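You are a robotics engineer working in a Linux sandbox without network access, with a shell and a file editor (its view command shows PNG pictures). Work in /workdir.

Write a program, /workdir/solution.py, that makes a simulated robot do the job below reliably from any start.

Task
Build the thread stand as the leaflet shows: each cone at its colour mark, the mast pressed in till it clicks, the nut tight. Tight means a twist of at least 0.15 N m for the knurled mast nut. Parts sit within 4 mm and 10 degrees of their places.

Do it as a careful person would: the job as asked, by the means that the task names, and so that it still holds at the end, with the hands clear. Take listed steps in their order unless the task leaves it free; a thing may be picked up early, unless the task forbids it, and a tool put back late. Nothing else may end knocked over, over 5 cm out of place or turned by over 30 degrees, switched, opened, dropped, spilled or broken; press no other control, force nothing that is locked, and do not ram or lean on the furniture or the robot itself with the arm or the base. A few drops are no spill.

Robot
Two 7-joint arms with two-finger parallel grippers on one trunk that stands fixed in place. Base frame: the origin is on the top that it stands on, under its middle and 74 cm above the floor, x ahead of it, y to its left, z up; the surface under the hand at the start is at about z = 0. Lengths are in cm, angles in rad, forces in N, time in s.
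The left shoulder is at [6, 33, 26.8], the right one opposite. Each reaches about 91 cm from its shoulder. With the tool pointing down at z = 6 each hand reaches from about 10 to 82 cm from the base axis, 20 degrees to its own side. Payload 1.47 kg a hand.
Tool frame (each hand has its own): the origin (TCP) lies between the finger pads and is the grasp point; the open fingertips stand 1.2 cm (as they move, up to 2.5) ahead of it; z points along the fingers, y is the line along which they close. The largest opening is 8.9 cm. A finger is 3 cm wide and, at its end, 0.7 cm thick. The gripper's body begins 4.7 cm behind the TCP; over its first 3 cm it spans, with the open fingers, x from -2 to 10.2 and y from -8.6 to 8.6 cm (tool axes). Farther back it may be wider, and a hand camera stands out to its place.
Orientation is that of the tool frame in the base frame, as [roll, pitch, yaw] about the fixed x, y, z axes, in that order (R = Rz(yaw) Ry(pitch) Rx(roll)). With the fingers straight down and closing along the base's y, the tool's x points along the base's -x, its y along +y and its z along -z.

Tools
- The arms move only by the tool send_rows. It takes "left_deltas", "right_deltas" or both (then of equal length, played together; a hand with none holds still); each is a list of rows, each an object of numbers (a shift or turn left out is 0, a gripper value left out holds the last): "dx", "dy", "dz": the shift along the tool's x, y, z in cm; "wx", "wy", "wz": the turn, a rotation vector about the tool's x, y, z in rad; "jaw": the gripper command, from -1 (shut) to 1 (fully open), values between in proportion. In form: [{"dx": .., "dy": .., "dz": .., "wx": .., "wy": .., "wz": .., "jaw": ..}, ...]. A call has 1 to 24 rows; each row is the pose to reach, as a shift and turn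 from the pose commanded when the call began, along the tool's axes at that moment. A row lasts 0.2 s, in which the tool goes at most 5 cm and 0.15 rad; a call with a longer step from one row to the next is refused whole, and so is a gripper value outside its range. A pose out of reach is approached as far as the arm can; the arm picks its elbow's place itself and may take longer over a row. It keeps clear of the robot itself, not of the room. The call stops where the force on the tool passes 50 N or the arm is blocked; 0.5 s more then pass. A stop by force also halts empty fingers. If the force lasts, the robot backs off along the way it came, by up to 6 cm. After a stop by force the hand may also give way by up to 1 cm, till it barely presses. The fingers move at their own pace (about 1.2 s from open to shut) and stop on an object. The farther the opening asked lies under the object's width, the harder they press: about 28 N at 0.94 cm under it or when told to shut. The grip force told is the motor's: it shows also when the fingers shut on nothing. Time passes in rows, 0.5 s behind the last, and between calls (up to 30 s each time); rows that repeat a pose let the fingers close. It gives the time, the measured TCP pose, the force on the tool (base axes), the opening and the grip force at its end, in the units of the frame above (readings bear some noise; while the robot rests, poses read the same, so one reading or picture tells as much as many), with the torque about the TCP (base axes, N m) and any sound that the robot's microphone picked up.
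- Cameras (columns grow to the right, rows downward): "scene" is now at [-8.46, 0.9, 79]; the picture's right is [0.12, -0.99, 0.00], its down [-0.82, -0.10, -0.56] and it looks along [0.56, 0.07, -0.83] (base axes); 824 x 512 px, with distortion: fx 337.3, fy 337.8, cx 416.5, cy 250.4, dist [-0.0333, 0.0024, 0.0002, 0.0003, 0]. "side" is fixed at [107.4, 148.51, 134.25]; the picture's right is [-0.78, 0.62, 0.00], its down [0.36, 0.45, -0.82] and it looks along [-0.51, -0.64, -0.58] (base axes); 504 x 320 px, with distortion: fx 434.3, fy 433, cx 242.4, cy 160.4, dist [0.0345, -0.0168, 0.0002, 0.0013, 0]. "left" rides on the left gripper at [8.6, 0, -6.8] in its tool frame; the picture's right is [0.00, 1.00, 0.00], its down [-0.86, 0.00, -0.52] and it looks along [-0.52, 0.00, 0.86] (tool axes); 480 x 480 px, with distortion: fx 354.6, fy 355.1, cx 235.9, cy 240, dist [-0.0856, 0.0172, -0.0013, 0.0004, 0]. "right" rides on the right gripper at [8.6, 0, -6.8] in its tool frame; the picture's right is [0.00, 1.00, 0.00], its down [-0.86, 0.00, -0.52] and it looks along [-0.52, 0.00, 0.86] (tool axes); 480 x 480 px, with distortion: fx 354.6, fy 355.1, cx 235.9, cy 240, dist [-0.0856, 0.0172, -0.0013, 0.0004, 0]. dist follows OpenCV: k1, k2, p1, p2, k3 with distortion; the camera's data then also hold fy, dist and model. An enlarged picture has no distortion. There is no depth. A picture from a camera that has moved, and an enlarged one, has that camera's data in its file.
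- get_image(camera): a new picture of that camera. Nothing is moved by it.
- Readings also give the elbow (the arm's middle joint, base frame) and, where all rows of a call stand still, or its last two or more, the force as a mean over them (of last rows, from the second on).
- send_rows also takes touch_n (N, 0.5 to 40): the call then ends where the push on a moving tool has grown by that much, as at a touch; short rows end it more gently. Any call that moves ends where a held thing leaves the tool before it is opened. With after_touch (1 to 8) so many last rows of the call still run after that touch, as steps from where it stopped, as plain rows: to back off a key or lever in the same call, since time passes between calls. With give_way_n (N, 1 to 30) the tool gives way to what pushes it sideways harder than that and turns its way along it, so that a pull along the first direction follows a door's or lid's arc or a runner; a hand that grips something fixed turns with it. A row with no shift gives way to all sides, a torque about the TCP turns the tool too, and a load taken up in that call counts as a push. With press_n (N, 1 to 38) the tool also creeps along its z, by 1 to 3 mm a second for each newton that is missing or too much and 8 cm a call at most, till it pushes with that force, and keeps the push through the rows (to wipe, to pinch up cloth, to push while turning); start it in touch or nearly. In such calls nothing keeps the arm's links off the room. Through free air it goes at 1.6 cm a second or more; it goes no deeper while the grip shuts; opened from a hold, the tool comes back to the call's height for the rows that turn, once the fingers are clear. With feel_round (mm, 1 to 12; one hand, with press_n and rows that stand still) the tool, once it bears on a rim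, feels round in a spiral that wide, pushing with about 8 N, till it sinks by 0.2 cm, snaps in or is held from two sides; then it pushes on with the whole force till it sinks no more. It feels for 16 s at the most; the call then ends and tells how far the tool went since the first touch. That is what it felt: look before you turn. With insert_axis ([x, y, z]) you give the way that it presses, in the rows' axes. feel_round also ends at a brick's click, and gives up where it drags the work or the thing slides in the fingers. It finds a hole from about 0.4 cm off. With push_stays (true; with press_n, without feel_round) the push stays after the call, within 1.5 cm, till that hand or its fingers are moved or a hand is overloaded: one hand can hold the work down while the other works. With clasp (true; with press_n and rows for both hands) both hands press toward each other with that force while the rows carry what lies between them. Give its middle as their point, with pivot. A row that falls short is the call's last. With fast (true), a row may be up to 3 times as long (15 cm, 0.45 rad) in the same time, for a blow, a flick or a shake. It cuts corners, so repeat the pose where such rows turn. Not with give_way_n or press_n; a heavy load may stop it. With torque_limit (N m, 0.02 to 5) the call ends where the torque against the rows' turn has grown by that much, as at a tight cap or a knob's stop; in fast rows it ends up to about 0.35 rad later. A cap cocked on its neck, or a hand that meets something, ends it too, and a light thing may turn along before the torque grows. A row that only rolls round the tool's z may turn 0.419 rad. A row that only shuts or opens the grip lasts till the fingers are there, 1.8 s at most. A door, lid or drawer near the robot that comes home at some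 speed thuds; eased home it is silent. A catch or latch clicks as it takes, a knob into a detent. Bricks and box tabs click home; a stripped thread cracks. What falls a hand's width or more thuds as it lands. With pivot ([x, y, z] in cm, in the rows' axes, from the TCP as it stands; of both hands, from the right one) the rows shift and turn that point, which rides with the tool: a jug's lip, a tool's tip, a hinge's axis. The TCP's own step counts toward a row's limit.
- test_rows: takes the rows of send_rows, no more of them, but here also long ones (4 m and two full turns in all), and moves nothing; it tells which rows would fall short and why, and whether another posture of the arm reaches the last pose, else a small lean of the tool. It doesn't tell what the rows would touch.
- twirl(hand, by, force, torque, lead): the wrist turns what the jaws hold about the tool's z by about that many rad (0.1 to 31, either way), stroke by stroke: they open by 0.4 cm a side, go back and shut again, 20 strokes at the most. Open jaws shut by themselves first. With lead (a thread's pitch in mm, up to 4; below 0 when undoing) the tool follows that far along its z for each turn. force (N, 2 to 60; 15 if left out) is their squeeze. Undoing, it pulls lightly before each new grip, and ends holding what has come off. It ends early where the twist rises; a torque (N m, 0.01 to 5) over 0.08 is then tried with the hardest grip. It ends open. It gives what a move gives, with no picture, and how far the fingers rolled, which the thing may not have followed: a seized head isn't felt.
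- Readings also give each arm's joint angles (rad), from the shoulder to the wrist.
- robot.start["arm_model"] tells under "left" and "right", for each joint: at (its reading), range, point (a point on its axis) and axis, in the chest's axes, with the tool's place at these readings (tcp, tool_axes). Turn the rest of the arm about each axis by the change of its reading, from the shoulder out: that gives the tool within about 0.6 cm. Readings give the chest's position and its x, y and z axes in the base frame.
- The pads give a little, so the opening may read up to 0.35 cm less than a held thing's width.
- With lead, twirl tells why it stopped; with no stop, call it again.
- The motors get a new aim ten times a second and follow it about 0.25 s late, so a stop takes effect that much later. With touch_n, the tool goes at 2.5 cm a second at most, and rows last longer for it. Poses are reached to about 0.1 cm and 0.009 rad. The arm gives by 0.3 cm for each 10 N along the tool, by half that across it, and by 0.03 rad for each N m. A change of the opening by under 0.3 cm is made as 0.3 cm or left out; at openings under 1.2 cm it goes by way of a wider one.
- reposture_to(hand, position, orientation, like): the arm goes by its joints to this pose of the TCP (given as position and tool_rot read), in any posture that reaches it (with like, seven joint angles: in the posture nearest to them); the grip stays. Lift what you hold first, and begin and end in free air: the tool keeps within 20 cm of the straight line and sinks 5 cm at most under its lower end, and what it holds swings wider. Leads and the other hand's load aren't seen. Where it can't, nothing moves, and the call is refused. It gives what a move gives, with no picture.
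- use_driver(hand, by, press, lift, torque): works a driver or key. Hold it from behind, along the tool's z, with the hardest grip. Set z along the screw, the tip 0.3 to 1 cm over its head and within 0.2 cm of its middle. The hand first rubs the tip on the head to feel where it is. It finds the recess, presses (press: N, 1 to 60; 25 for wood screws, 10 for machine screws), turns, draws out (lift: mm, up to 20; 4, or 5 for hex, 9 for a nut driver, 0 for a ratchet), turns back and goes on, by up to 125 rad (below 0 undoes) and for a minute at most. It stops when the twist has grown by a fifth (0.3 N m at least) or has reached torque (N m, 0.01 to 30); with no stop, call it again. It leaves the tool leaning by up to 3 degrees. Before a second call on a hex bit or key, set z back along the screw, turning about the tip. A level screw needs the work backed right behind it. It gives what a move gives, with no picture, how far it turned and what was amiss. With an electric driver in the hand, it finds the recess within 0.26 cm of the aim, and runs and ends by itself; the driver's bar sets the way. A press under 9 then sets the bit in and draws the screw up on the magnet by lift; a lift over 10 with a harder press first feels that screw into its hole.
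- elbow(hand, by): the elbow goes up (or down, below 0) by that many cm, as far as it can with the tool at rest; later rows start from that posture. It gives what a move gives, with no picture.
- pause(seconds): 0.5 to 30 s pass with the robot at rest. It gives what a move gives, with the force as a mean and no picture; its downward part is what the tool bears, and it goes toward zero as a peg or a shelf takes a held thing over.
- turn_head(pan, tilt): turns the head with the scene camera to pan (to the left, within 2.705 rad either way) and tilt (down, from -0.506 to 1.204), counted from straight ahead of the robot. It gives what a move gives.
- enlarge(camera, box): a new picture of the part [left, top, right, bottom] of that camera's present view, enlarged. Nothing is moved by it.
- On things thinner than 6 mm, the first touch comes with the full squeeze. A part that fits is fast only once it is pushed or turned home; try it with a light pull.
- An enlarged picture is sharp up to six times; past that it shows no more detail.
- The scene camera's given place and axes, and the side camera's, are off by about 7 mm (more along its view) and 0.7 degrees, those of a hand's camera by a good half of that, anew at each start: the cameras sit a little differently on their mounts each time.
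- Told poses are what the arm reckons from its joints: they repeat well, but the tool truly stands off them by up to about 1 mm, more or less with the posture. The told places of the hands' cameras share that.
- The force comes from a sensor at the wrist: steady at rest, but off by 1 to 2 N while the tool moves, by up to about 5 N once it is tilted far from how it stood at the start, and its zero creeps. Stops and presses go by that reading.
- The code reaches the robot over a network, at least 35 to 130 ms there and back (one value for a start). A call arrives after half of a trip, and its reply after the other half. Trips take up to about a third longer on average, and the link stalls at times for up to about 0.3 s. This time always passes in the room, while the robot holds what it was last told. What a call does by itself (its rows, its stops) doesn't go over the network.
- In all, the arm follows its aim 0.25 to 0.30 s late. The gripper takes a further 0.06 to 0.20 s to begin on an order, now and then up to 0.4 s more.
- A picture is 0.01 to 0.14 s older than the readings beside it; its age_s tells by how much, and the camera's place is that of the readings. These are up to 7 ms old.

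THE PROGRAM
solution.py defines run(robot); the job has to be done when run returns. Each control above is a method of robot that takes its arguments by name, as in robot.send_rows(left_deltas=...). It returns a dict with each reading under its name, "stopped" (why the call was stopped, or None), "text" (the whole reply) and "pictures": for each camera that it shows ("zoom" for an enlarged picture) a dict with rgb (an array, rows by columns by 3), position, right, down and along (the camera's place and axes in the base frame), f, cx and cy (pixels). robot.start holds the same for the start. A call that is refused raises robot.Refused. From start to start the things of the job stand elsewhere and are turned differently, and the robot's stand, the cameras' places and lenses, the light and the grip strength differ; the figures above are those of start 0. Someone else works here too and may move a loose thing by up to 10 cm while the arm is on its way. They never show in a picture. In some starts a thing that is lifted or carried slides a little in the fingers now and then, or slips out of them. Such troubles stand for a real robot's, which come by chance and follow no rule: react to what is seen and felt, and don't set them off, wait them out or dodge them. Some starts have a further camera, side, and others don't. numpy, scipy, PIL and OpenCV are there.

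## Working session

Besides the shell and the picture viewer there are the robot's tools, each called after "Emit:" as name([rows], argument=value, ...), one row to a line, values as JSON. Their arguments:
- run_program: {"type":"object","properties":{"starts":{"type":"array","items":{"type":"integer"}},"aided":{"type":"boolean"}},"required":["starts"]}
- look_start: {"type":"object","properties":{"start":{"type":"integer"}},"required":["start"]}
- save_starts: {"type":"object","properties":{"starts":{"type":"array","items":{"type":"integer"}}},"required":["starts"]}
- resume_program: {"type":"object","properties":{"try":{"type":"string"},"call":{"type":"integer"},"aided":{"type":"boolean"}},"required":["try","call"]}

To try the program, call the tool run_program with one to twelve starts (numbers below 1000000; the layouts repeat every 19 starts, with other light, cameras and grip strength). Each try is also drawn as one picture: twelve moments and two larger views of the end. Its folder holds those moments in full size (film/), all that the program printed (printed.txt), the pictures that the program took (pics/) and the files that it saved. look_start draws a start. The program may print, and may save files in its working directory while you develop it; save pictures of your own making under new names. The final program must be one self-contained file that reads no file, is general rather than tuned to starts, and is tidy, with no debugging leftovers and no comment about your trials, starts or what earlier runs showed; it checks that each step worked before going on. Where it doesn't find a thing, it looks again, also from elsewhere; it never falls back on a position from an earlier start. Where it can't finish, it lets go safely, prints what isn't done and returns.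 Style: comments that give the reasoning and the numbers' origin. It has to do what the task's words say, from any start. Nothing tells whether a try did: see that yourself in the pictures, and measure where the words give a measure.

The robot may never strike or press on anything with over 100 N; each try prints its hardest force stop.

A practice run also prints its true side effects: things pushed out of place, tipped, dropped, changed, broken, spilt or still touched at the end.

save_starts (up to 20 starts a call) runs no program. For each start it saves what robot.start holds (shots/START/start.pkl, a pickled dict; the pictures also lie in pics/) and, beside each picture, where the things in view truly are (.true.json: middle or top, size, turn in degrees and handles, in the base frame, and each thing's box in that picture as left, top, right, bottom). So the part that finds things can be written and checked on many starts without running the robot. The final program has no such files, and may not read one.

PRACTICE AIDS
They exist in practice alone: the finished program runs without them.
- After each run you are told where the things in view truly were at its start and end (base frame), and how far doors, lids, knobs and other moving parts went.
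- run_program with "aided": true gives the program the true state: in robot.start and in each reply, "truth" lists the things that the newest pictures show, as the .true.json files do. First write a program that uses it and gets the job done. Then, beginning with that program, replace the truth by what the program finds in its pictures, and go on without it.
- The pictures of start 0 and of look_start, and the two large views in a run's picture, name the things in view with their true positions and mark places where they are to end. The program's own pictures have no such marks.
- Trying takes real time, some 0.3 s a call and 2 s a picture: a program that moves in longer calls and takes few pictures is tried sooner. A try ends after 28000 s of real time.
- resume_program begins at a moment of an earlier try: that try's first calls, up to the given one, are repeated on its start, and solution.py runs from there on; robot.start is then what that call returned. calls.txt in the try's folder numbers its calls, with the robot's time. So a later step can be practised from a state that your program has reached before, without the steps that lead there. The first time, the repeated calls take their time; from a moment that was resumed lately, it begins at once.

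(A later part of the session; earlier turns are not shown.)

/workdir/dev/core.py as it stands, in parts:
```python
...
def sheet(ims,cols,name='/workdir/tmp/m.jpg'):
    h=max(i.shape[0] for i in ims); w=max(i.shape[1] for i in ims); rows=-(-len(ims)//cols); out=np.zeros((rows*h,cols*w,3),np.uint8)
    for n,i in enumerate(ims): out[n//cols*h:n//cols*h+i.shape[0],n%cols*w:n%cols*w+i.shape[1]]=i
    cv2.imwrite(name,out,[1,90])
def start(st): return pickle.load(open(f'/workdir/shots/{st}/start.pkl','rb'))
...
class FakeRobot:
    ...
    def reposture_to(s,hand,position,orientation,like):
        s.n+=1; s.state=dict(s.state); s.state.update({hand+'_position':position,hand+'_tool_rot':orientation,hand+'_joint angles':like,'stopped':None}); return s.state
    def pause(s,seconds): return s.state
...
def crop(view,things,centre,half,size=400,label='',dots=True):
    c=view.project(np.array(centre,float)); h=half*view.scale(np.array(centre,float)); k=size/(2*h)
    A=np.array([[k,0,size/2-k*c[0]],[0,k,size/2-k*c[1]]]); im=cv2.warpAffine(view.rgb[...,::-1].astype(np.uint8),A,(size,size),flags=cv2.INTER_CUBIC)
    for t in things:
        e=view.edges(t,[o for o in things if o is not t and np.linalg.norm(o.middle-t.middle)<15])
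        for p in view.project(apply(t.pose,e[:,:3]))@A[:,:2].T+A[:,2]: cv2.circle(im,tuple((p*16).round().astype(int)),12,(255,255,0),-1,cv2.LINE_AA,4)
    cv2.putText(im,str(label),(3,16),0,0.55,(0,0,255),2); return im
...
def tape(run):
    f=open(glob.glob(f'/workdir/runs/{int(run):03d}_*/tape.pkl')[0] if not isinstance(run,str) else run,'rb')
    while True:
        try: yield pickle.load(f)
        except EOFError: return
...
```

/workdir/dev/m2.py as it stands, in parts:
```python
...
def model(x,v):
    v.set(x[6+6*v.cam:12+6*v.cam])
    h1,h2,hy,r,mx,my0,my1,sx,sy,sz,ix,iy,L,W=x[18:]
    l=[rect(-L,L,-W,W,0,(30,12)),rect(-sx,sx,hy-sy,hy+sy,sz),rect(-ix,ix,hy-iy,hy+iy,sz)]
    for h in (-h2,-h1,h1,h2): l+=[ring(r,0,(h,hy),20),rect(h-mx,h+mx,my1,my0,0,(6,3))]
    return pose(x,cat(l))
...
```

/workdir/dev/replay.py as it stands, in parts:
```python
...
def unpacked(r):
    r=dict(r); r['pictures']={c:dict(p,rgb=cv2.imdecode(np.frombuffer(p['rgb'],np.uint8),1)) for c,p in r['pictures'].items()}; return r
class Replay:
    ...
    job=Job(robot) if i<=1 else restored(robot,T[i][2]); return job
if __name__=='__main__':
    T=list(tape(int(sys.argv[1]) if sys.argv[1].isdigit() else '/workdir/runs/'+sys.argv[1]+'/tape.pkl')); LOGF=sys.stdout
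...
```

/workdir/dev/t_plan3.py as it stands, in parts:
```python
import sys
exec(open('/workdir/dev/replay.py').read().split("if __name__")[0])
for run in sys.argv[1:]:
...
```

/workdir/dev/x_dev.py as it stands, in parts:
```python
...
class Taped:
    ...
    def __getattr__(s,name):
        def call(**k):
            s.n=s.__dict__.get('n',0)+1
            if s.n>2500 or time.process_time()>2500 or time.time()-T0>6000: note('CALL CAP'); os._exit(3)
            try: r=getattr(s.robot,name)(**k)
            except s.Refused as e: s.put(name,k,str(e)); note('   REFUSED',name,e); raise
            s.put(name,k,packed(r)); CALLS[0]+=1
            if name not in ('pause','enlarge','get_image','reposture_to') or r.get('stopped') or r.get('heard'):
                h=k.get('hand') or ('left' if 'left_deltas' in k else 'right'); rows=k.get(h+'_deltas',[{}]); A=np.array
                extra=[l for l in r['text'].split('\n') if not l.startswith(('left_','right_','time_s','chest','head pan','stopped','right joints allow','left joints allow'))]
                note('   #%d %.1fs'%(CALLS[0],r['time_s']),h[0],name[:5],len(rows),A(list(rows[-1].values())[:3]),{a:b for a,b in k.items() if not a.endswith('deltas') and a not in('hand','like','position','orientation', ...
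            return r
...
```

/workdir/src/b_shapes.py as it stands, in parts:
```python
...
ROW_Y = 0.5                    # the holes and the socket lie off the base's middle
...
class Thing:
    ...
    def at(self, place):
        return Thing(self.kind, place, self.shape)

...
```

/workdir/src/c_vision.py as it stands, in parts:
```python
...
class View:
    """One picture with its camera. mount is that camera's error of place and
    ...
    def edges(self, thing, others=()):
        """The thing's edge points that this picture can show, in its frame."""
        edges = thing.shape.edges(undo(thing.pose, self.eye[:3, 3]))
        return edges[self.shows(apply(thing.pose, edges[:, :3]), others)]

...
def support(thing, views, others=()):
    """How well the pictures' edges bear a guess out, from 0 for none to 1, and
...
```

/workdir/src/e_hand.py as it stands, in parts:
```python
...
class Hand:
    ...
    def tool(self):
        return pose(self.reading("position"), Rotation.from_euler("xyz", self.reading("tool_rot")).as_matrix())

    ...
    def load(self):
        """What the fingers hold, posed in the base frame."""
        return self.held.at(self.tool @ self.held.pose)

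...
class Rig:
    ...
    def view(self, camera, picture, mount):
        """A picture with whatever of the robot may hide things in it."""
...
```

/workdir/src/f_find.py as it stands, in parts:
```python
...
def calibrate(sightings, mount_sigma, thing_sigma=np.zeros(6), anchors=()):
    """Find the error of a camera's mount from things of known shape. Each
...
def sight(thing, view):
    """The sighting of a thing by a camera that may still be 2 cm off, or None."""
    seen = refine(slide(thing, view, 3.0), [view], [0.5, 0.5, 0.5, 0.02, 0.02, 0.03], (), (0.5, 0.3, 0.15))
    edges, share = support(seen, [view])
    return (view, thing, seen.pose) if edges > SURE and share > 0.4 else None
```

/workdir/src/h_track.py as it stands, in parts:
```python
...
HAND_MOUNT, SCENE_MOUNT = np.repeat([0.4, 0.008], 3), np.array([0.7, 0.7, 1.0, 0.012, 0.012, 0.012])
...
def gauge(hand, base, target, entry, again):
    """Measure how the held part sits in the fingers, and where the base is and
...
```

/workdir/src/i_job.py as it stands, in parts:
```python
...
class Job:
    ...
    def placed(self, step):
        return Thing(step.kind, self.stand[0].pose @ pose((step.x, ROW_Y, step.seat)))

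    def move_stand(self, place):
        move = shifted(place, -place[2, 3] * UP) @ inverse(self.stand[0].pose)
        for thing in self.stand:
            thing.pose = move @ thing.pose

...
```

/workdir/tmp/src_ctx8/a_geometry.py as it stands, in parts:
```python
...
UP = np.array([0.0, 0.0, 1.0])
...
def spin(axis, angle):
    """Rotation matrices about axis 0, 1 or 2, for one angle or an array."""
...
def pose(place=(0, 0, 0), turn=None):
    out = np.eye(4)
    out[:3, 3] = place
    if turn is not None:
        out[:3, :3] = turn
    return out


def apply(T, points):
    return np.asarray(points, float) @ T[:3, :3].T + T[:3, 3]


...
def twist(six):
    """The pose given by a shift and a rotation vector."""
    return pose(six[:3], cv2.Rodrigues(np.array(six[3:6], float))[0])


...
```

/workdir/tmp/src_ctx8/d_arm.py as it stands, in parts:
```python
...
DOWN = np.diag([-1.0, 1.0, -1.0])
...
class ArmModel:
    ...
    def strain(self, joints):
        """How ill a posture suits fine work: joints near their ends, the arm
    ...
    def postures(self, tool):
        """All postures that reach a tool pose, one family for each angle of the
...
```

```bash
cd /workdir && cat dev/core.py; cat src/b_shapes.py | sed -n 95,173p; cat > dev/pic.py <<'E'
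# rebuild a job from the pictures of a final-build try (no tape)
exec(open('/workdir/dev/replay.py').read().split("if __name__")[0])
import json
LOGF=sys.stdout
def pic(folder,n):
    f=glob.glob(f'/workdir/runs/{folder}/pics/{n}*.png' if isinstance(n,str) else f'/workdir/runs/{folder}/pics/{n:03d}_*.png')[0]
    p=json.load(open(f[:-3]+'json')); p['rgb']=cv2.imread(f)[...,::-1]; return p
class Fake:
    class Refused(Exception): pass
    def __init__(s,folder):
        T=next(tape(30)); s.start=unpacked(T[2]); s.folder=folder; s.queue=[]
    def put(s,*a): pass
    def pause(s,**k): return {}
    def enlarge(s,camera,**k): p=pic(s.folder,s.queue.pop(0)); return {'pictures':{'zoom':p,camera:p}}
    get_image=enlarge
def fake_job(folder):
    robot=Fake(folder); job=Job(robot)
    for c in ('left','right','scene'): robot.start['pictures'][c]=pic(folder,'000_'+c)
    rig=job.rig; rig.last=dict(robot.start); rig.first_view=rig.view('scene',robot.start['pictures']['scene'],rig.scene_mount)
    for h in rig.hands: put_hand(h,pose((26,60*np.sign(h.model.shoulder[1]),36),DOWN))
    return job
def put_hand(hand,tool,opening=None):
    L=hand.rig.last; n=hand.name
    L[n+'_position']=tool[:3,3].tolist(); L[n+'_tool_rot']=Rotation.from_matrix(tool[:3,:3]).as_euler('xyz').tolist()
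    q=hand.model.postures(tool); L[n+'_joint angles']=q[hand.model.strain(q).argmin()].tolist()
    if opening is not None: L[n+'_gripper_width']=opening
    hand.aim=hand.tool
def at_pic(hand,n,opening=None):
    p=pic(hand.rig.robot.folder,n); put_hand(hand,View(p,hand.mount).told@inverse(hand.camera),opening); return p
def hand_view(hand,n,opening=None):
    p=at_pic(hand,n,opening); return hand.rig.view(hand.name,p,hand.mount)
def scene_view(rig,n): return rig.view('scene',pic(rig.robot.folder,n),rig.scene_mount)
def calib(hand,base,ns,bare):
    views=[hand_view(hand,n,8.88) for n in ns]; s=[x for v in views if (x:=sight(base,v))]
    b=hand_view(hand,bare,8.88); b.balls=None
    return base.at(calibrate(s,HAND_MOUNT,[1.5,1.5,0,.002,.002,.05],[(b,Thing('fingers',hand.tool))]*3)@base.pose)
E
cat > dev/t_118.py <<'E'
exec(open('/workdir/dev/pic.py').read())
job=fake_job('031_start118'); rig=job.rig; L,R=rig.hands
base=Thing('base',pose((48.2,-13.1,0),spin(2,np.pi)))
base=calib(R,base,[38,42,46,49,53],54); print(base.middle,R.mount)
put_hand(R,pose((26,-60,36),DOWN))
calibrate([s for n in (58,59,60) if (s:=sight(base,scene_view(rig,n)))],SCENE_MOUNT); print(rig.scene_mount)
job.stand=[base]; rig.things=[base]
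for k,(a,b,c,d) in enumerate([(100,101,104,105),(131,132,135,137),(162,163,167,168),(192,193,197,198)]):
    step=job.step; R.held=Thing('pin',inverse(pose((0,0,8.39),DOWN))); R.held_width=.99
    for again,ns in enumerate(((a,b),(c,d))):
        at_pic(R,ns[0],0.99); rig.robot.queue=list(ns)
        place,entry=gauge(R,base,base,apply(base.pose,(step.x,ROW_Y,step.entry)),again); job.move_stand(place)
    p=job.placed(step); job.stand.append(p); rig.things.append(p)
E
OMP_NUM_THREADS=1 python3 dev/t_118.py
```

```text
import glob,pickle,time,json,sys,os
for _f in sorted(glob.glob('/workdir/src/*.py')): exec(compile(open(_f).read(),_f,'exec'))
np.set_printoptions(precision=2,suppress=True,linewidth=170)
def overlay(view,things,k=1.0,label='',dots=True):
    im=cv2.resize(view.rgb[...,::-1].astype(np.uint8),None,fx=k,fy=k,interpolation=cv2.INTER_CUBIC if k>1 else cv2.INTER_AREA)
    for t in things:
        e=view.edges(t,[o for o in things if o is not t and np.linalg.norm(o.middle-t.middle)<15])
        for p in (view.project(apply(t.pose,e[:,:3]))+.5)*k-.5: cv2.circle(im,tuple((p*16).round().astype(int)),10,(255,255,0),-1,cv2.LINE_AA,4)
    cv2.putText(im,str(label),(3,16),0,0.55,(0,0,255),2); return im
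def sheet(ims,cols,name='/workdir/tmp/m.jpg'):
    h=max(i.shape[0] for i in ims); w=max(i.shape[1] for i in ims); rows=-(-len(ims)//cols); out=np.zeros((rows*h,cols*w,3),np.uint8)
    for n,i in enumerate(ims): out[n//cols*h:n//cols*h+i.shape[0],n%cols*w:n%cols*w+i.shape[1]]=i
    cv2.imwrite(name,out,[1,90])
def start(st): return pickle.load(open(f'/workdir/shots/{st}/start.pkl','rb'))
def truth(st): return json.load(open(f'/workdir/shots/{st%19}/pics/000_scene.true.json'))['things']
class FakeRobot:
    """kinematic stand-in for planning tests"""
    class Refused(Exception): pass
    def __init__(s,st): s.start=start(st); s.state=dict(s.start); s.n=0
    def reposture_to(s,hand,position,orientation,like):
        s.n+=1; s.state=dict(s.state); s.state.update({hand+'_position':position,hand+'_tool_rot':orientation,hand+'_joint angles':like,'stopped':None}); return s.state
    def pause(s,seconds): return s.state
def find_leaflet_dev(view):
    c=[slide(Thing('leaflet', pose((27,0,.3), spin(2,yaw)@spin(2,np.pi/2)@spin(0,-0.53))),view,9) for yaw in np.arange(-.24,.241,.02)]
    t=max(c,key=lambda t:support(t,[view])[0]); return refine(t,[view],[1,1,0,0,0,.03],reaches=(.6,.4,.3))
def rundir(run,st): return f'/workdir/runs/{run:03d}_start{st}'
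def load_views(run,st):
    log=pickle.load(open(rundir(run,st)+'/views.pkl','rb')); mounts={c:np.zeros(6) for c in ('scene','left','right')}; out=[]
    for e in log:
        p=dict(e['picture']); p['rgb']=cv2.imdecode(p['rgb'],1)
        v=View(p,mounts[e['camera']],[],e['balls']); v.camera,v.tag,v.last=e['camera'],e['tag'],e['last']; out.append(v)
    return out,mounts
def tool_of(v,name=None):
    n=name or v.camera; return pose(v.last[n+'_position'],Rotation.from_euler('xyz',v.last[n+'_tool_rot']).as_matrix())
def survey_run(st): return 7 if st in (0,9) else 8 if st<=10 else 9
NOM=pose((8.65,0,-6.73),spin(1,-np.arcsin(.5164))@spin(2,np.pi/2))
def survey_views(st):
    V,M=load_views(survey_run(st),st)
    for v in V:
        if v.camera!='scene': v.told[:3,3]=tool_of(v)[:3,3]+v.told[:3,:3]@NOM[:3,:3].T@NOM[:3,3]
    return V,M
def crop(view,things,centre,half,size=400,label='',dots=True):
    c=view.project(np.array(centre,float)); h=half*view.scale(np.array(centre,float)); k=size/(2*h)
    A=np.array([[k,0,size/2-k*c[0]],[0,k,size/2-k*c[1]]]); im=cv2.warpAffine(view.rgb[...,::-1].astype(np.uint8),A,(size,size),flags=cv2.INTER_CUBIC)
    for t in things:
        e=view.edges(t,[o for o in things if o is not t and np.linalg.norm(o.middle-t.middle)<15])
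        for p in view.project(apply(t.pose,e[:,:3]))@A[:,:2].T+A[:,2]: cv2.circle(im,tuple((p*16).round().astype(int)),12,(255,255,0),-1,cv2.LINE_AA,4)
    cv2.putText(im,str(label),(3,16),0,0.55,(0,0,255),2); return im
KIND={'thread stand base':'base','spool pin':'pin','white cone saucer':'saucer','black cone holder':'holder','red thread cone':'red','yellow thread cone':'yellow','teal thread cone':'teal'}
def calibrated(st):
    V,M=survey_views(st); c=pickle.load(open('/workdir/dev/cal.pkl','rb'))[st]
    for k in M: M[k][:]=c['M'][k]
    return V,[Thing(k,p) for k,p in c['things']]
def found(st):
    V,M=survey_views(st); c=pickle.load(open(f'/workdir/tmp/found{st}.pkl','rb'))
    for k in M: M[k][:]=c['M'][k]
    T=[Thing(k,p) for k,p in c['things']]
    for v in V: v.blockers=[T[0]]
    return V,M,T
def tape(run):
    f=open(glob.glob(f'/workdir/runs/{int(run):03d}_*/tape.pkl')[0] if not isinstance(run,str) else run,'rb')
    while True:
        try: yield pickle.load(f)
        except EOFError: return
def note(*a,draw=None): pass
    def edges(self, eye):
        """The edges and outlines that an eye sees, in the shape's frame."""
        edges = [self.fixed_edges]
        for t in self.tubes:
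            # A tube's outline runs where the line of sight grazes its flank.
            graze = (t.r0 + (t.r1 - t.r0) / (t.z1 - t.z0) * (eye[2] - t.z0)) / (np.hypot(*eye[:2]) + 1e-9)
            if abs(graze) < 0.95 and t.z1 - t.z0 > 0.5:
                for a in np.arctan2(eye[1], eye[0]) + np.arccos(graze) * np.array([1, -1]):
                    out = np.array([np.cos(a), np.sin(a), 0])
                    edges.append(line(t.r0 * out + t.z0 * UP, t.r1 * out + t.z1 * UP))
        edges = np.vstack(edges)
        edges = edges[self.distance(edges[:, :3]) > -0.01]
        return edges[~self.hides(edges[:, :3], eye, -0.012)]


# All sizes were measured in enlarged pictures taken from several sides. Each
# part's frame has its origin in the middle of the face that goes down in the
# finished stand, and its x along the stand.
BASE_TOP, SOCKET_TOP, BOARD_TOP = 2.1, 3.5, 1.2
ROW_Y = 0.5                    # the holes and the socket lie off the base's middle
STATIONS = (-11.0, -4.7, 4.7, 11.0)
MARK_Y = -3.4
CONE_COLOURS = ("red", "yellow", "teal", "pink")
FELT = (28.5, 24.5)            # the lining of a board
CUP_PLACES = [(-11.0, y, BOARD_TOP) for y in (-9.6, -3.2, 3.2, 9.6)]      # in a board's frame
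REST_PLACES = [(8.7, y, BOARD_TOP) for y in (-6.5, 6.5)]

SHAPES = {
    "base": Shape("slate", boxes=[Box((29, 9, 1.8), (0, 0, 1.2)), Box((3.22, 2.42, 1.4), (0, ROW_Y, 2.8))],
                  marks=[circle(0.86, (x, ROW_Y, BASE_TOP + 0.03)) for x in STATIONS]
                  + [rectangle((3.2, 1.4), (x, MARK_Y, BASE_TOP + 0.05)) for x in STATIONS]
                  + [rectangle((2.14, 1.34), (0, ROW_Y, SOCKET_TOP))]),
    "pin": Shape("steel", [Tube(0.06, 8.94, 0.5, 0.5, 0)], marks=[circle(0.38, (0, 0, 0)), circle(0.38, (0, 0, 9))]),
    "saucer": Shape("white", [Tube(0, 0.25, 2.6, 2.37, 0.55), Tube(0.03, 1.2, 2.6, 2.6, 2.37)]),
    "holder": Shape("black", [Tube(0, 3.4, 1.2, 0.85, 0.55)]),
    **{colour: Shape(colour, [Tube(0.72, 7.5, 2.15, 1.56, 0), Tube(0, 0.3, 2.15, 2.15, 1.3),
                              Tube(7.5, 8.2, 0.89, 0.89, 0.6)]) for colour in CONE_COLOURS},
    "mast": Shape("grey", [Tube(17.5, 18.75, 0.3, 0.3, 0)],
                  [Box((1.8, 1.0, 16.5), (0, 0, 8.25)), Box((1.2, 0.8, 1.0), (0, 0, 17.0))]),
    "guide": Shape("slate", boxes=[Box((24.4, 1.8, 0.6), (0, 0, 0.3)), Box((2.8, 2.2, 1.0), (0, 0, 0.5))],
                   marks=[circle(0.62, (x, 0, 0.72)) for x in STATIONS] + [rectangle((1.28, 0.88), (0, 0, 1.0))]),
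    "nut": Shape("brass", [Tube(0.8, 1.87, 1.28, 1.28, 0), Tube(0, 0.5, 0.78, 0.78, 0), Tube(0.48, 0.82, 0.72, 1.25, 0),
                           Tube(1.84, 2.0, 1.24, 1.11, 0)], marks=[circle(0.33, z * UP) for z in (0, 2)], coloured=2),
    "board": Shape("felt", boxes=[Box((30, 26, BOARD_TOP), (0, 0, BOARD_TOP / 2))],
                   marks=[rectangle(FELT, (0, 0, BOARD_TOP))]),
    "cup": Shape("brown", [Tube(0, 1.6, 1.1, 1.1, 0.58)]),
    "rest": Shape("brown", boxes=[Box((9.6, 0.95, 1.2), (0, 0, 0.6))]),
    # The outline that the wide open fingers show their own camera, in the tool frame.
    "fingers": Shape(marks=[line(np.multiply(p, (1, side, 1)), np.multiply(q, (1, side, 1))) for side in (1, -1)
                            for p, q in (((-1.1, 4.44, 1.06), (1.1, 4.44, 1.06)),
                                         ((-1.42, 4.44, 0.6), (-1.42, 4.44, -1.4)),
                                         ((1.6, 5.15, 0.7), (1.6, 5.15, -0.5)),
                                         ((1.49, 4.6, 1.09), (1.49, 5.2, 1.09)))]),
    # An A3 sheet on a card. Its frame has x across the sheet and z up along it.
    "leaflet": Shape(boxes=[Box((42, 0.4, 29.7), (0, 0, 14.85))]),
}


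class Thing:
    def __init__(self, kind, place, shape=None):
        self.kind, self.pose, self.shape = kind, place, shape or SHAPES[kind]

    @property
    def name(self):
        return self.kind + " cone" * (self.kind in CONE_COLOURS)

    @property
    def middle(self):
        return apply(self.pose, self.shape.middle)

    @property
    def axis(self):
        return self.pose[:3, 2]

    def at(self, place):
        return Thing(self.kind, place, self.shape)

    def distance(self, points):
        return self.shape.distance(undo(self.pose, points))
[ 48.17 -13.19   1.9 ] [ 0.04  0.04  0.14 -0.   -0.01 -0.  ]
[ 0.84 -0.32  0.54  0.   -0.    0.01]
  slide 0.41 0.42 [-0.31 -0.05  0.46  0.    0.09  0.  ]
gauge pin load [-0.28  0.02  0.39  0.08  0.18 -0.  ] base [0.19 0.02 0.26] -0.02 play [0. 0.] scene [ 0.66  0.04 -0.55] sup [0.74 0.63 0.95 0.57 0.49 0.62 0.96 0.24] [n1]
  slide 0.48 0.46 [-0.27 -0.02  0.27 -0.   -0.15 -0.  ]
gauge pin load [ 0.14  0.02 -0.07 -0.02 -0.19 -0.  ] base [-0.06  0.2  -0.04] 0.05 play [0. 0.] scene [ 0.52  0.18 -0.15] sup [0.76 0.63 0.94 0.26 0.55 0.61 0.95 0.43] [n2]
  slide 0.48 0.47 [ 0.07 -0.03  0.34 -0.    0.06  0.  ]
gauge pin load [ 0.19 -0.06  0.26 -0.05 -0.07 -0.  ] base [-0.09 -0.22  0.43] -0.02 play [0. 0.] scene [ 0.42 -0.04 -0.63] sup [0.7  0.59 0.95 0.52 0.64 0.6  0.96 0.5 ] [n3]
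  slide 0.46 0.46 [-0.21  0.02  0.08 -0.   -0.28  0.  ]
gauge pin load [ 0.02  0.04 -0.08  0.   -0.24  0.  ] base [-0.01 -0.07  0.1 ] 0.00 play [0. 0.] scene [ 0.46  0.01 -0.38] sup [0.7  0.64 0.96 0.29 0.6  0.6  0.94 0.57] [n4]
  slide 0.48 0.46 [-0.49 -0.11  0.4   0.   -0.34 -0.  ]
gauge pin load [-0.41 -0.02  0.62  0.19  0.62 -0.  ] base [0.   0.01 0.06] -0.01 play [0. 0.] scene [-0.2  -0.01  0.35] sup [0.63 0.65 0.96 0.41 0.71 0.61 0.95 0.65] [n5]
  slide 0.45 0.44 [-0.31  0.05 -0.01 -0.   -0.74 -0.  ]
gauge pin load [ 0.02  0.03 -0.18 -0.07 -0.39 -0.  ] base [-0.23 -0.19 -0.06] 0.02 play [0. 0.] scene [-0.2  -0.23  0.24] sup [0.66 0.63 0.93 0.28 0.63 0.58 0.94 0.47] [n6]
  slide 0.48 0.49 [ 0.11 -0.1   0.58  0.    0.81 -0.  ]
gauge pin load [-0.01 -0.    0.72  0.17  0.83  0.  ] base [ 0.12 -0.2   0.02] 0.00 play [0. 0.] scene [ 0.19 -0.45 -0.14] sup [0.63 0.65 0.97 0.23 0.76 0.6  0.94 0.63] [n7]
  slide 0.34 0.41 [-13.39  -0.    10.35   0.    15.41   0.  ]
gauge pin load [-0.    0.04  0.05 -0.01  0.07  0.  ] base [-0.11  0.17 -0.37] 0.01 play [0. 0.] scene [ 0.21 -0.22 -0.16] sup [0.64 0.65 0.98 0.2  0.44 0.57 0.94 0.37] [n8]
```

```bash
cd /workdir && ls runs/031_start117/pics | grep png | tail -62 | tr '\n' ' '; echo; awk '$2>880' runs/031_start117/calls.txt | tr '\n' ';' | cut -c1-4000
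```

```text
289_zoom.png 293_zoom.png 302_zoom.png 303_zoom.png 313_zoom.png 317_zoom.png 327_zoom.png 328_zoom.png 338_zoom.png 342_zoom.png 351_zoom.png 352_zoom.png 362_zoom.png 366_zoom.png 376_zoom.png 377_zoom.png 386_zoom.png 390_zoom.png 400_zoom.png 401_zoom.png 410_zoom.png 417_zoom.png 426_zoom.png 427_zoom.png 437_zoom.png 441_zoom.png 450_zoom.png 451_zoom.png 462_zoom.png 466_zoom.png 475_zoom.png 476_zoom.png 487_zoom.png 491_zoom.png 500_zoom.png 501_zoom.png 511_zoom.png 517_zoom.png 525_zoom.png 526_zoom.png 527_zoom.png 531_left.png 534_left.png 537_left.png 542_zoom.png 553_left.png 554_zoom.png 558_left.png 559_zoom.png 569_zoom.png 573_zoom.png 603_left.png 613_left.png 614_zoom.png 623_left.png 629_zoom.png 639_zoom.png 640_zoom.png 649_zoom.png 653_zoom.png 667_zoom.png 668_zoom.png 
487 885.6 s send_rows;488 888.3 s reposture_to;489 891.0 s reposture_to;490 892.2 s pause;491 892.3 s enlarge;492 893.2 s send_rows;493 898.4 s send_rows;494 899.8 s send_rows;495 901.2 s send_rows;496 903.3 s send_rows;497 905.0 s reposture_to;498 906.4 s reposture_to;499 908.5 s reposture_to;500 909.8 s send_rows;501 911.0 s pause;502 911.1 s get_image;503 911.2 s enlarge;504 917.1 s send_rows;505 918.2 s pause;506 918.3 s get_image;507 918.4 s enlarge;508 922.2 s send_rows;509 923.0 s send_rows;510 925.7 s send_rows;511 927.4 s send_rows;512 929.9 s send_rows;513 930.9 s send_rows;514 932.5 s send_rows;515 934.7 s send_rows;516 935.9 s pause;517 936.0 s enlarge;518 937.4 s send_rows;519 939.0 s reposture_to;520 940.1 s pause;521 940.2 s enlarge;522 941.3 s send_rows;523 946.7 s send_rows;524 948.1 s send_rows;525 949.3 s pause;526 950.1 s send_rows;527 950.9 s send_rows;528 951.8 s send_rows;529 952.6 s send_rows;530 953.4 s send_rows;531 954.2 s send_rows;532 955.0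 s send_rows;533 955.8 s send_rows;534 956.6 s send_rows;535 957.5 s send_rows;536 958.3 s send_rows;537 959.1 s send_rows;538 959.9 s send_rows;539 960.8 s send_rows;540 961.6 s send_rows;541 962.5 s send_rows;542 965.2 s send_rows;543 966.5 s send_rows;544 967.9 s send_rows;545 969.9 s send_rows;546 971.6 s send_rows;547 973.9 s reposture_to;548 975.3 s reposture_to;549 976.5 s pause;550 976.6 s get_image;551 978.3 s send_rows;552 983.4 s send_rows;553 984.8 s send_rows;554 986.2 s send_rows;555 988.0 s send_rows;556 990.6 s reposture_to;557 992.9 s reposture_to;558 994.5 s send_rows;559 995.8 s pause;560 995.8 s get_image;561 995.9 s enlarge;562 1000.0 s send_rows;563 1001.8 s send_rows;564 1007.0 s send_rows;565 1009.4 s send_rows;566 1010.6 s send_rows;567 1012.0 s send_rows;568 1013.1 s send_rows;569 1014.2 s pause;570 1014.3 s get_image;571 1016.4 s send_rows;572 1018.8 s reposture_to;573 1020.6 s reposture_to;574 1021.8 s pause;575 1021.9 s enlarge;576 1023.0 s send_rows;577 1028.2 s send_rows;578 1029.9 s send_rows;579 1031.5 s send_rows;580 1033.5 s send_rows;581 1034.7 s reposture_to;582 1036.5 s reposture_to;583 1037.7 s send_rows;584 1038.9 s pause;585 1039.0 s enlarge;586 1039.1 s enlarge;587 1043.0 s send_rows;588 1043.8 s send_rows;589 1046.0 s send_rows;590 1048.0 s send_rows;591 1049.0 s send_rows;592 1050.7 s send_rows;593 1051.7 s send_rows;594 1052.9 s pause;595 1052.9 s enlarge;596 1054.3 s send_rows;597 1055.1 s reposture_to;598 1056.3 s pause;599 1056.4 s enlarge;600 1057.4 s send_rows;601 1060.0 s send_rows;602 1061.4 s send_rows;603 1063.6 s send_rows;604 1114.9 s twirl;605 1157.0 s twirl;606 1208.4 s twirl;607 1221.0 s twirl;608 1222.5 s send_rows;609 1223.7 s send_rows;610 1224.9 s pause;611 1224.9 s enlarge;612 1225.0 s enlarge;613 1227.8 s reposture_to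;614 1230.2 s reposture_to;
```

View /workdir/runs/031_start117/film.png

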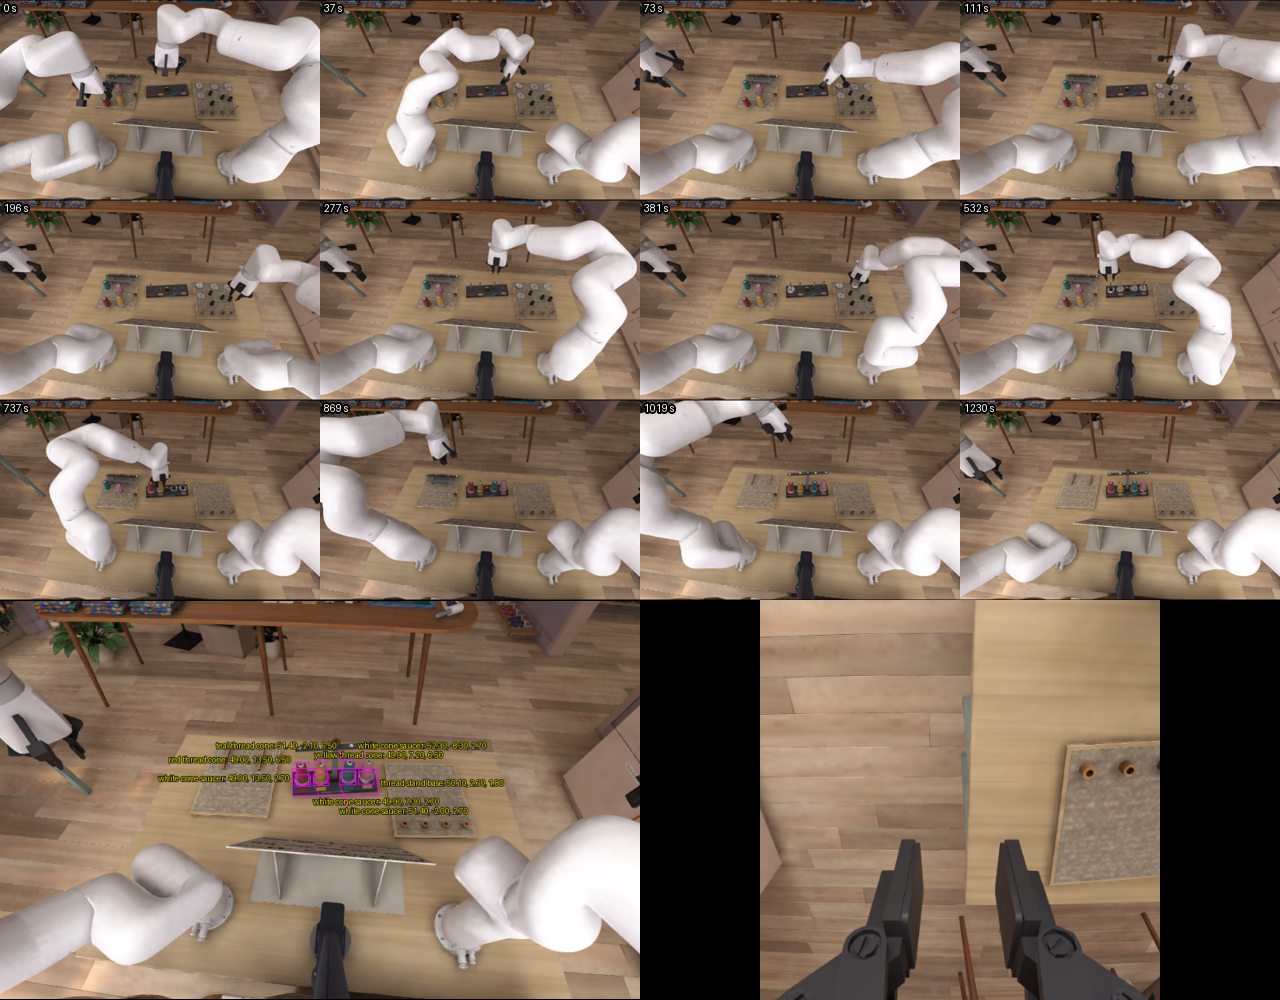

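```bash
cd /workdir && ls runs/031_start117/pics | grep png | head -64 | tr '\n' ' '; echo; awk '$2<200' runs/031_start117/calls.txt | tr '\n' ';' | sed 's/reposture_to/R/g;s/send_rows/S/g;s/ s / /g' | cut -c1-3000; echo; for n in runs/031_start117/pics/0[0-4]*.json; do echo $(basename $n) $(cut -c1-170 $n); done; cat src/d_arm.py | sed -n 1,70p
```

```text
000_left.png 000_right.png 000_scene.png 000_side.png 010_zoom.png 011_zoom.png 012_zoom.png 018_zoom.png 022_zoom.png 026_zoom.png 030_zoom.png 033_zoom.png 034_left.png 044_zoom.png 048_zoom.png 051_zoom.png 055_zoom.png 059_zoom.png 060_right.png 065_zoom.png 066_zoom.png 067_zoom.png 071_left.png 075_left.png 079_left.png 084_right.png 088_right.png 091_right.png 096_zoom.png 108_zoom.png 109_zoom.png 113_zoom.png 114_zoom.png 123_zoom.png 128_zoom.png 138_zoom.png 139_zoom.png 143_zoom.png 144_zoom.png 154_zoom.png 158_zoom.png 168_zoom.png 169_zoom.png 173_zoom.png 174_zoom.png 184_zoom.png 188_zoom.png 198_zoom.png 199_zoom.png 203_zoom.png 204_zoom.png 213_zoom.png 218_zoom.png 228_zoom.png 229_zoom.png 239_zoom.png 243_zoom.png 253_zoom.png 254_zoom.png 264_zoom.png 268_zoom.png 278_zoom.png 279_zoom.png 289_zoom.png 
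1 3.2 R;2 4.9 S;3 5.7 S;4 8.0 R;5 10.7 R;6 13.1 R;7 14.2 pause;8 14.3 enlarge;9 14.4 enlarge;10 14.5 enlarge;11 18.7 S;12 20.4 R;13 21.9 R;14 23.0 pause;15 23.1 enlarge;16 27.0 R;17 28.1 pause;18 28.2 enlarge;19 30.9 R;20 32.0 pause;21 32.1 enlarge;22 36.1 R;23 37.2 pause;24 37.3 enlarge;25 40.5 R;26 41.7 pause;27 41.8 enlarge;28 42.5 get_image;29 43.8 S;30 46.1 R;31 48.4 R;32 50.9 R;33 52.4 R;34 53.6 pause;35 53.7 enlarge;36 58.3 R;37 59.5 pause;38 59.6 enlarge;39 62.1 R;40 63.3 pause;41 63.4 enlarge;42 67.2 R;43 68.4 pause;44 68.5 enlarge;45 73.3 R;46 74.5 pause;47 74.6 enlarge;48 75.4 get_image;49 78.0 R;50 80.3 R;51 81.5 pause;52 81.6 enlarge;53 81.7 enlarge;54 81.8 enlarge;55 86.1 R;56 87.3 pause;57 87.4 get_image;58 92.6 R;59 93.8 pause;60 93.8 get_image;61 96.6 R;62 97.7 pause;63 97.8 get_image;64 101.7 R;65 104.2 R;66 105.4 pause;67 105.5 get_image;68 110.6 R;69 111.8 pause;70 111.9 get_image;71 114.2 R;72 115.4 pause;73 115.4 get_image;74 147.0 S;75 150.8 R;76 151.9 pause;77 152.0 enlarge;78 153.0 S;79 158.2 S;80 159.6 S;81 161.2 S;82 163.2 S;83 165.0 R;84 167.4 R;85 169.0 S;86 170.2 pause;87 170.2 enlarge;88 170.3 enlarge;89 175.4 S;90 176.6 pause;91 176.7 enlarge;92 176.8 enlarge;93 179.1 S;94 181.9 S;95 184.9 S;96 186.2 S;97 187.8 S;98 189.8 S;99 191.0 pause;100 191.0 enlarge;101 192.6 S;102 195.1 R;103 196.3 pause;104 196.4 enlarge;105 197.3 S;

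000_left.json {"position": [14.61, 31.45, 36.4], "right": [-0.0003, 1.0, 0.002], "down": [0.8556, -0.0008, 0.5177], "along": [0.5177, 0.0018, -0.8556], "f": 354.6, "cx": 235.9, "cy": 2
000_right.json {"position": [30.39, 3.13, 37.92], "right": [-0.001, 1.0, 0.001], "down": [0.8556, 0.0004, 0.5176], "along": [0.5176, 0.0013, -0.8556], "f": 354.6, "cx": 235.9, "cy": 240
000_scene.json {"position": [-8.42, 0.7, 79.03], "right": [0.092, -0.9958, 0.0], "down": [-0.8209, -0.0758, -0.566], "along": [0.5636, 0.0521, -0.8244], "f": 362.9, "cx": 416.5, "cy": 2
000_side.json {"position": [57.62, -117.1, 141.46], "right": [0.8698, 0.4934, 0.0], "down": [0.3565, -0.6284, -0.6914], "along": [-0.3412, 0.6014, -0.7224], "f": 357.9, "cx": 242.4, "c
010_zoom.json {"position": [-8.42, 0.7, 79.03], "right": [0.092, -0.9958, 0.0], "down": [-0.8209, -0.0758, -0.566], "along": [0.5636, 0.0521, -0.8244], "f": 1107.7, "cx": 864.1, "cy":
011_zoom.json {"position": [-8.42, 0.7, 79.03], "right": [0.092, -0.9958, 0.0], "down": [-0.8209, -0.0758, -0.566], "along": [0.5636, 0.0521, -0.8244], "f": 1095.7, "cx": 350.7, "cy":
012_zoom.json {"position": [-8.42, 0.7, 79.03], "right": [0.092, -0.9958, 0.0], "down": [-0.8209, -0.0758, -0.566], "along": [0.5636, 0.0521, -0.8244], "f": 1033.1, "cx": -175.4, "cy":
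018_zoom.json {"position": [42.22, -2.68, 35.3], "right": [-0.5014, 0.8653, -0.0], "down": [0.827, 0.4792, 0.294], "along": [0.2543, 0.1473, -0.9558], "f": 548.9, "cx": 233.3, "cy": 26
022_zoom.json {"position": [64.5, 2.5, 24.08], "right": [0.0009, -1.0, -0.0038], "down": [-0.8524, -0.0028, 0.523], "along": [-0.523, 0.0028, -0.8524], "f": 437.0, "cx": 238.6, "cy": 2
026_zoom.json {"position": [51.03, 20.61, 31.75], "right": [1.0, 0.0021, 0.0001], "down": [0.0017, -0.854, 0.5203], "along": [0.0012, -0.5203, -0.854], "f": 636.0, "cx": 242.8, "cy": 2
030_zoom.json {"position": [51.09, -16.93, 19.12], "right": [-1.0, -0.0019, -0.0038], "down": [-0.0041, 0.6605, 0.7508], "along": [0.0011, 0.7508, -0.6605], "f": 379.1, "cx": 239.5, "c
033_zoom.json {"position": [31.56, 13.65, 21.67], "right": [0.4995, 0.8663, 0.0006], "down": [0.5708, -0.3296, 0.7521], "along": [0.6517, -0.3753, -0.6591], "f": 460.0, "cx": 264.9, "c
034_left.json {"position": [31.56, 13.65, 21.67], "right": [0.4995, 0.8663, 0.0005], "down": [0.5708, -0.3295, 0.7522], "along": [0.6517, -0.3754, -0.6591], "f": 354.6, "cx": 235.9, "c
044_zoom.json {"position": [40.71, 2.33, 35.36], "right": [0.0012, 1.0, -0.0002], "down": [0.9554, -0.0011, 0.295], "along": [0.295, -0.0006, -0.9554], "f": 691.8, "cx": 236.8, "cy": 2
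048_zoom.json {"position": [62.97, 9.3, 24.02], "right": [0.4998, -0.8661, -0.0033], "down": [-0.7379, -0.4278, 0.522], "along": [-0.4535, -0.2585, -0.853], "f": 398.9, "cx": 221.9, "c


# ---------------------------------------------------------------------------
# The arm and the gripper as the planner sees them.
# ---------------------------------------------------------------------------

# The links of robot.start["arm_model"] with all joints at zero, where the axes
# are z, y, z, y, z, y, z: shoulder to elbow, elbow to wrist, wrist to TCP.
UPPER_ARM = np.array([5.25, 0.0, 29.3])
FOREARM = np.array([-7.75, 0.0, 34.25])
HAND = np.array([-7.6, 0.0, 24.68])
STRETCHED = np.arctan2(UPPER_ARM[0], UPPER_ARM[2]) - np.arctan2(FOREARM[0], FOREARM[2])
FULL_OPENING = 8.88
DOWN = np.diag([-1.0, 1.0, -1.0])

# Balls (x, y, z, radius) that cover the right arm's links in the scene camera's
# pictures, by the number of joints that turn them, from the shoulder, elbow or
# wrist. The left arm is its mirror image.
LINK_BALLS = {
    2: [(0, 0, 0, 5.5), (0, 7.5, 0, 5), (1, 7, 6, 5.8), (1.5, 6.5, 12, 6.2), (1.5, 0, 12, 6), (1, 0, 18, 5.5)],
    3: [(1, 0, 23, 5), (5.25, 0, 29.3, 5.5)],
    4: [(0, -7, 0, 5), (-7.75, -6, 1, 5), (-7.75, 0, 3, 5), (-7.75, 0, 9, 4.7), (-7.75, 0, 15, 4.7)],
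    5: [(0, 0, -14, 4.5), (0, -3, -10, 4), (0, -6.5, -6, 3.7), (0, -6.5, 0, 4)],
    6: [(0, 0, 0, 4.5), (-4, 0, 0, 4.5), (-7.6, 0, -0.5, 4.2), (-7.6, 0, 3.5, 4.2),
        (-4, 0, 3, 4), (-7.6, 0, 7.5, 4.2)],
}
# The open gripper with its camera in a few balls, for keeping it off the robot.
ROUGH_GRIPPER = np.array([(0, 0, -16, 4.9), (0, 0, -9.5, 5.6), (0, 5, -5, 3.8), (0, -5, -5, 3.8), (0, 3.3, 0, 3.3),
                          (0, -3.3, 0, 3.3), (9.3, 0, -8.2, 2.3), (6, 0, -10.5, 2)])


def carried(tools, balls):
    """Balls given in the tool frame, at one tool pose or at an array of them."""
    places = balls[:, :3] @ np.swapaxes(tools[..., :3, :3], -1, -2) + tools[..., None, :3, 3]
    return np.concatenate([places, np.broadcast_to(balls[:, 3:], places.shape[:-1] + (1,))], -1)


def specks(thing):
    """A thing's surface as balls of no size."""
    return np.c_[apply(thing.pose, thing.shape.points), np.zeros(len(thing.shape.points))]


def gaps(balls, things, floor=0.0):
    """For each ball, its gap to the table and the things; exact up to 4 cm."""
    gap = balls[..., 2] - balls[..., 3] - floor
    flat = balls.reshape(-1, 4)
    low, high = (flat[:, :3] - flat[:, 3:]).min(0), (flat[:, :3] + flat[:, 3:]).max(0)
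    for thing in things:
        hull = apply(thing.pose, thing.shape.hull)
        lower, upper = hull.min(0) - 4, hull.max(0) + 4
        if (lower < high).all() and (upper > low).all():
            near = ((balls[..., :3] + balls[..., 3:] > lower) & (balls[..., :3] - balls[..., 3:] < upper)).all(-1)
            gap[near] = np.minimum(gap[near], thing.distance(balls[near][:, :3]) - balls[near][:, 3])
    return gap


def gaps_between(a, b):
    """For each of the balls a, its gap to the nearest of the balls b."""
    spans = np.linalg.norm(a[..., :, None, :3] - b[..., None, :, :3], axis=-1)
    return (spans - a[..., :, None, 3] - b[..., None, :, 3]).min(-1)


def finger_reach(opening):
    """How far the fingertips stand ahead of the TCP. Each finger swings on a
    5.5 cm link, which gives the stated 1.2 cm when open and 2.5 cm at most."""
    sideways = 3.55 - (FULL_OPENING - opening) / 2
    return np.sqrt(5.5 ** 2 - sideways ** 2) - 3.0


def gripper_balls(opening):
```

```bash
cd /workdir && python3 - <<'E'
import glob,re,numpy as np
for f in sorted(glob.glob('runs/0[12]*/log.txt')+glob.glob('runs/03*/log.txt')):
    for l in open(f):
        m=re.match(r'gauge (\w+) load \[([^\]]*)\]',l)
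        if m:
            v=np.array(m.group(2).split(),float)
            if np.linalg.norm(v[:3])>2.5 or abs(v[3:]).max()>3: print(f[5:17],m.group(1),v)
        if 'slipped' in l: print(f[5:17],l.strip()[:100])
E
cat >> dev/t_118.py <<'E'
R.held=Thing('pin',inverse(pose((0,0,8.39),DOWN))); stand=job.stand[:4]; rig.things=stand
vs=[hand_view(R,197,.99),scene_view(rig,198)]; ld=R.load; pads=R.tool@pose(1.2*UP)
fl=ld.at(pads@twist(np.r_[-1.339,0,1.035,0,np.radians(15.41),0])@inverse(pads)@ld.pose)
for t in (ld,fl): print([(len(v.edges(t,stand)),round(support(t,[v],stand)[0],2)) for v in vs], t.pose[:3,3])
sheet([crop(v,[t],stand,600) for t in (ld,fl) for v in vs],2)
E
OMP_NUM_THREADS=1 python3 dev/t_118.py | tail -2
```

```text
019_start31/ pin [ 1.87  0.24 -2.19  0.08 -2.    0.  ]
021_start37/ holder [-2.19  0.13  6.05  0.27  0.96 -0.  ]
023_start40/ !! TROUBLE the pin slipped out of the right hand
024_start43/ !! TROUBLE the pin slipped out of the right hand
026_start36/ !! TROUBLE the pin slipped out of the right hand
026_start36/ !! TROUBLE the pin slipped out of the right hand
026_start36/ !! TROUBLE the saucer slipped out of the right hand
026_start36/ !! TROUBLE the holder slipped out of the right hand
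026_start36/ holder [ 2.19 -0.02  2.7   0.07 -0.73  0.06]
026_start36/ !! TROUBLE the yellow cone slipped out of the left hand
026_start36/ !! TROUBLE the mast slipped out of the left hand
026_start36/ !! TROUBLE the guide slipped out of the left hand
029_start116 pin [  1.57  -0.05 -10.68  -0.25   3.91  -0.02]
029_start116 pin [-1.99  0.2  12.81  0.2  -0.32  0.  ]
029_start116 yellow [-1.75  0.35 -8.64  0.64 12.56  0.32]
029_start120 nut [ 12.16   0.16 -10.03   1.06  18.3    0.39]
029_start120 nut [ -8.02  -0.61  12.56   0.29 -12.3   -0.06]
029_start120 !! TROUBLE the nut slipped out of the right hand
029_start120 nut [ 1.14 -0.18 -4.36 -0.04 -8.92 -0.04]
[(56, 0.63), (56, 0.35)] [ 37.16 -13.72   3.34]
[(56, 0.42), (91, 0.65)] [ 37.72 -13.87   2.57]
```

View /workdir/tmp/m.jpg

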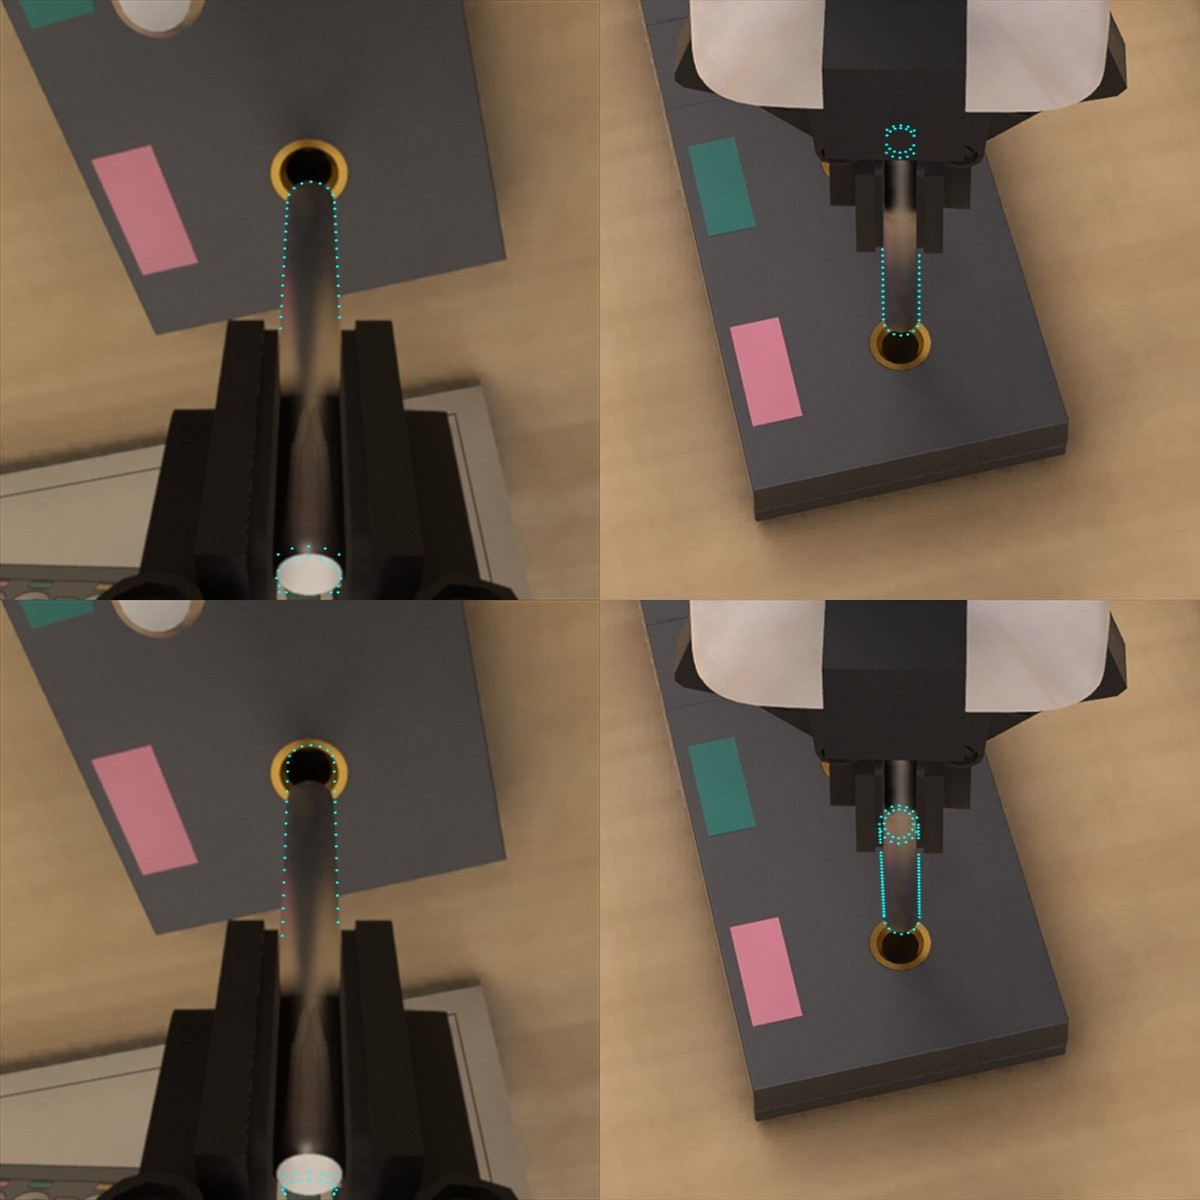

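Emit:
save_starts(starts=[117])

```text
shots/117: start.pkl, pics/000_scene.true.json, pics/000_right.true.json, pics/000_left.true.json, pics/000_side.true.json
```

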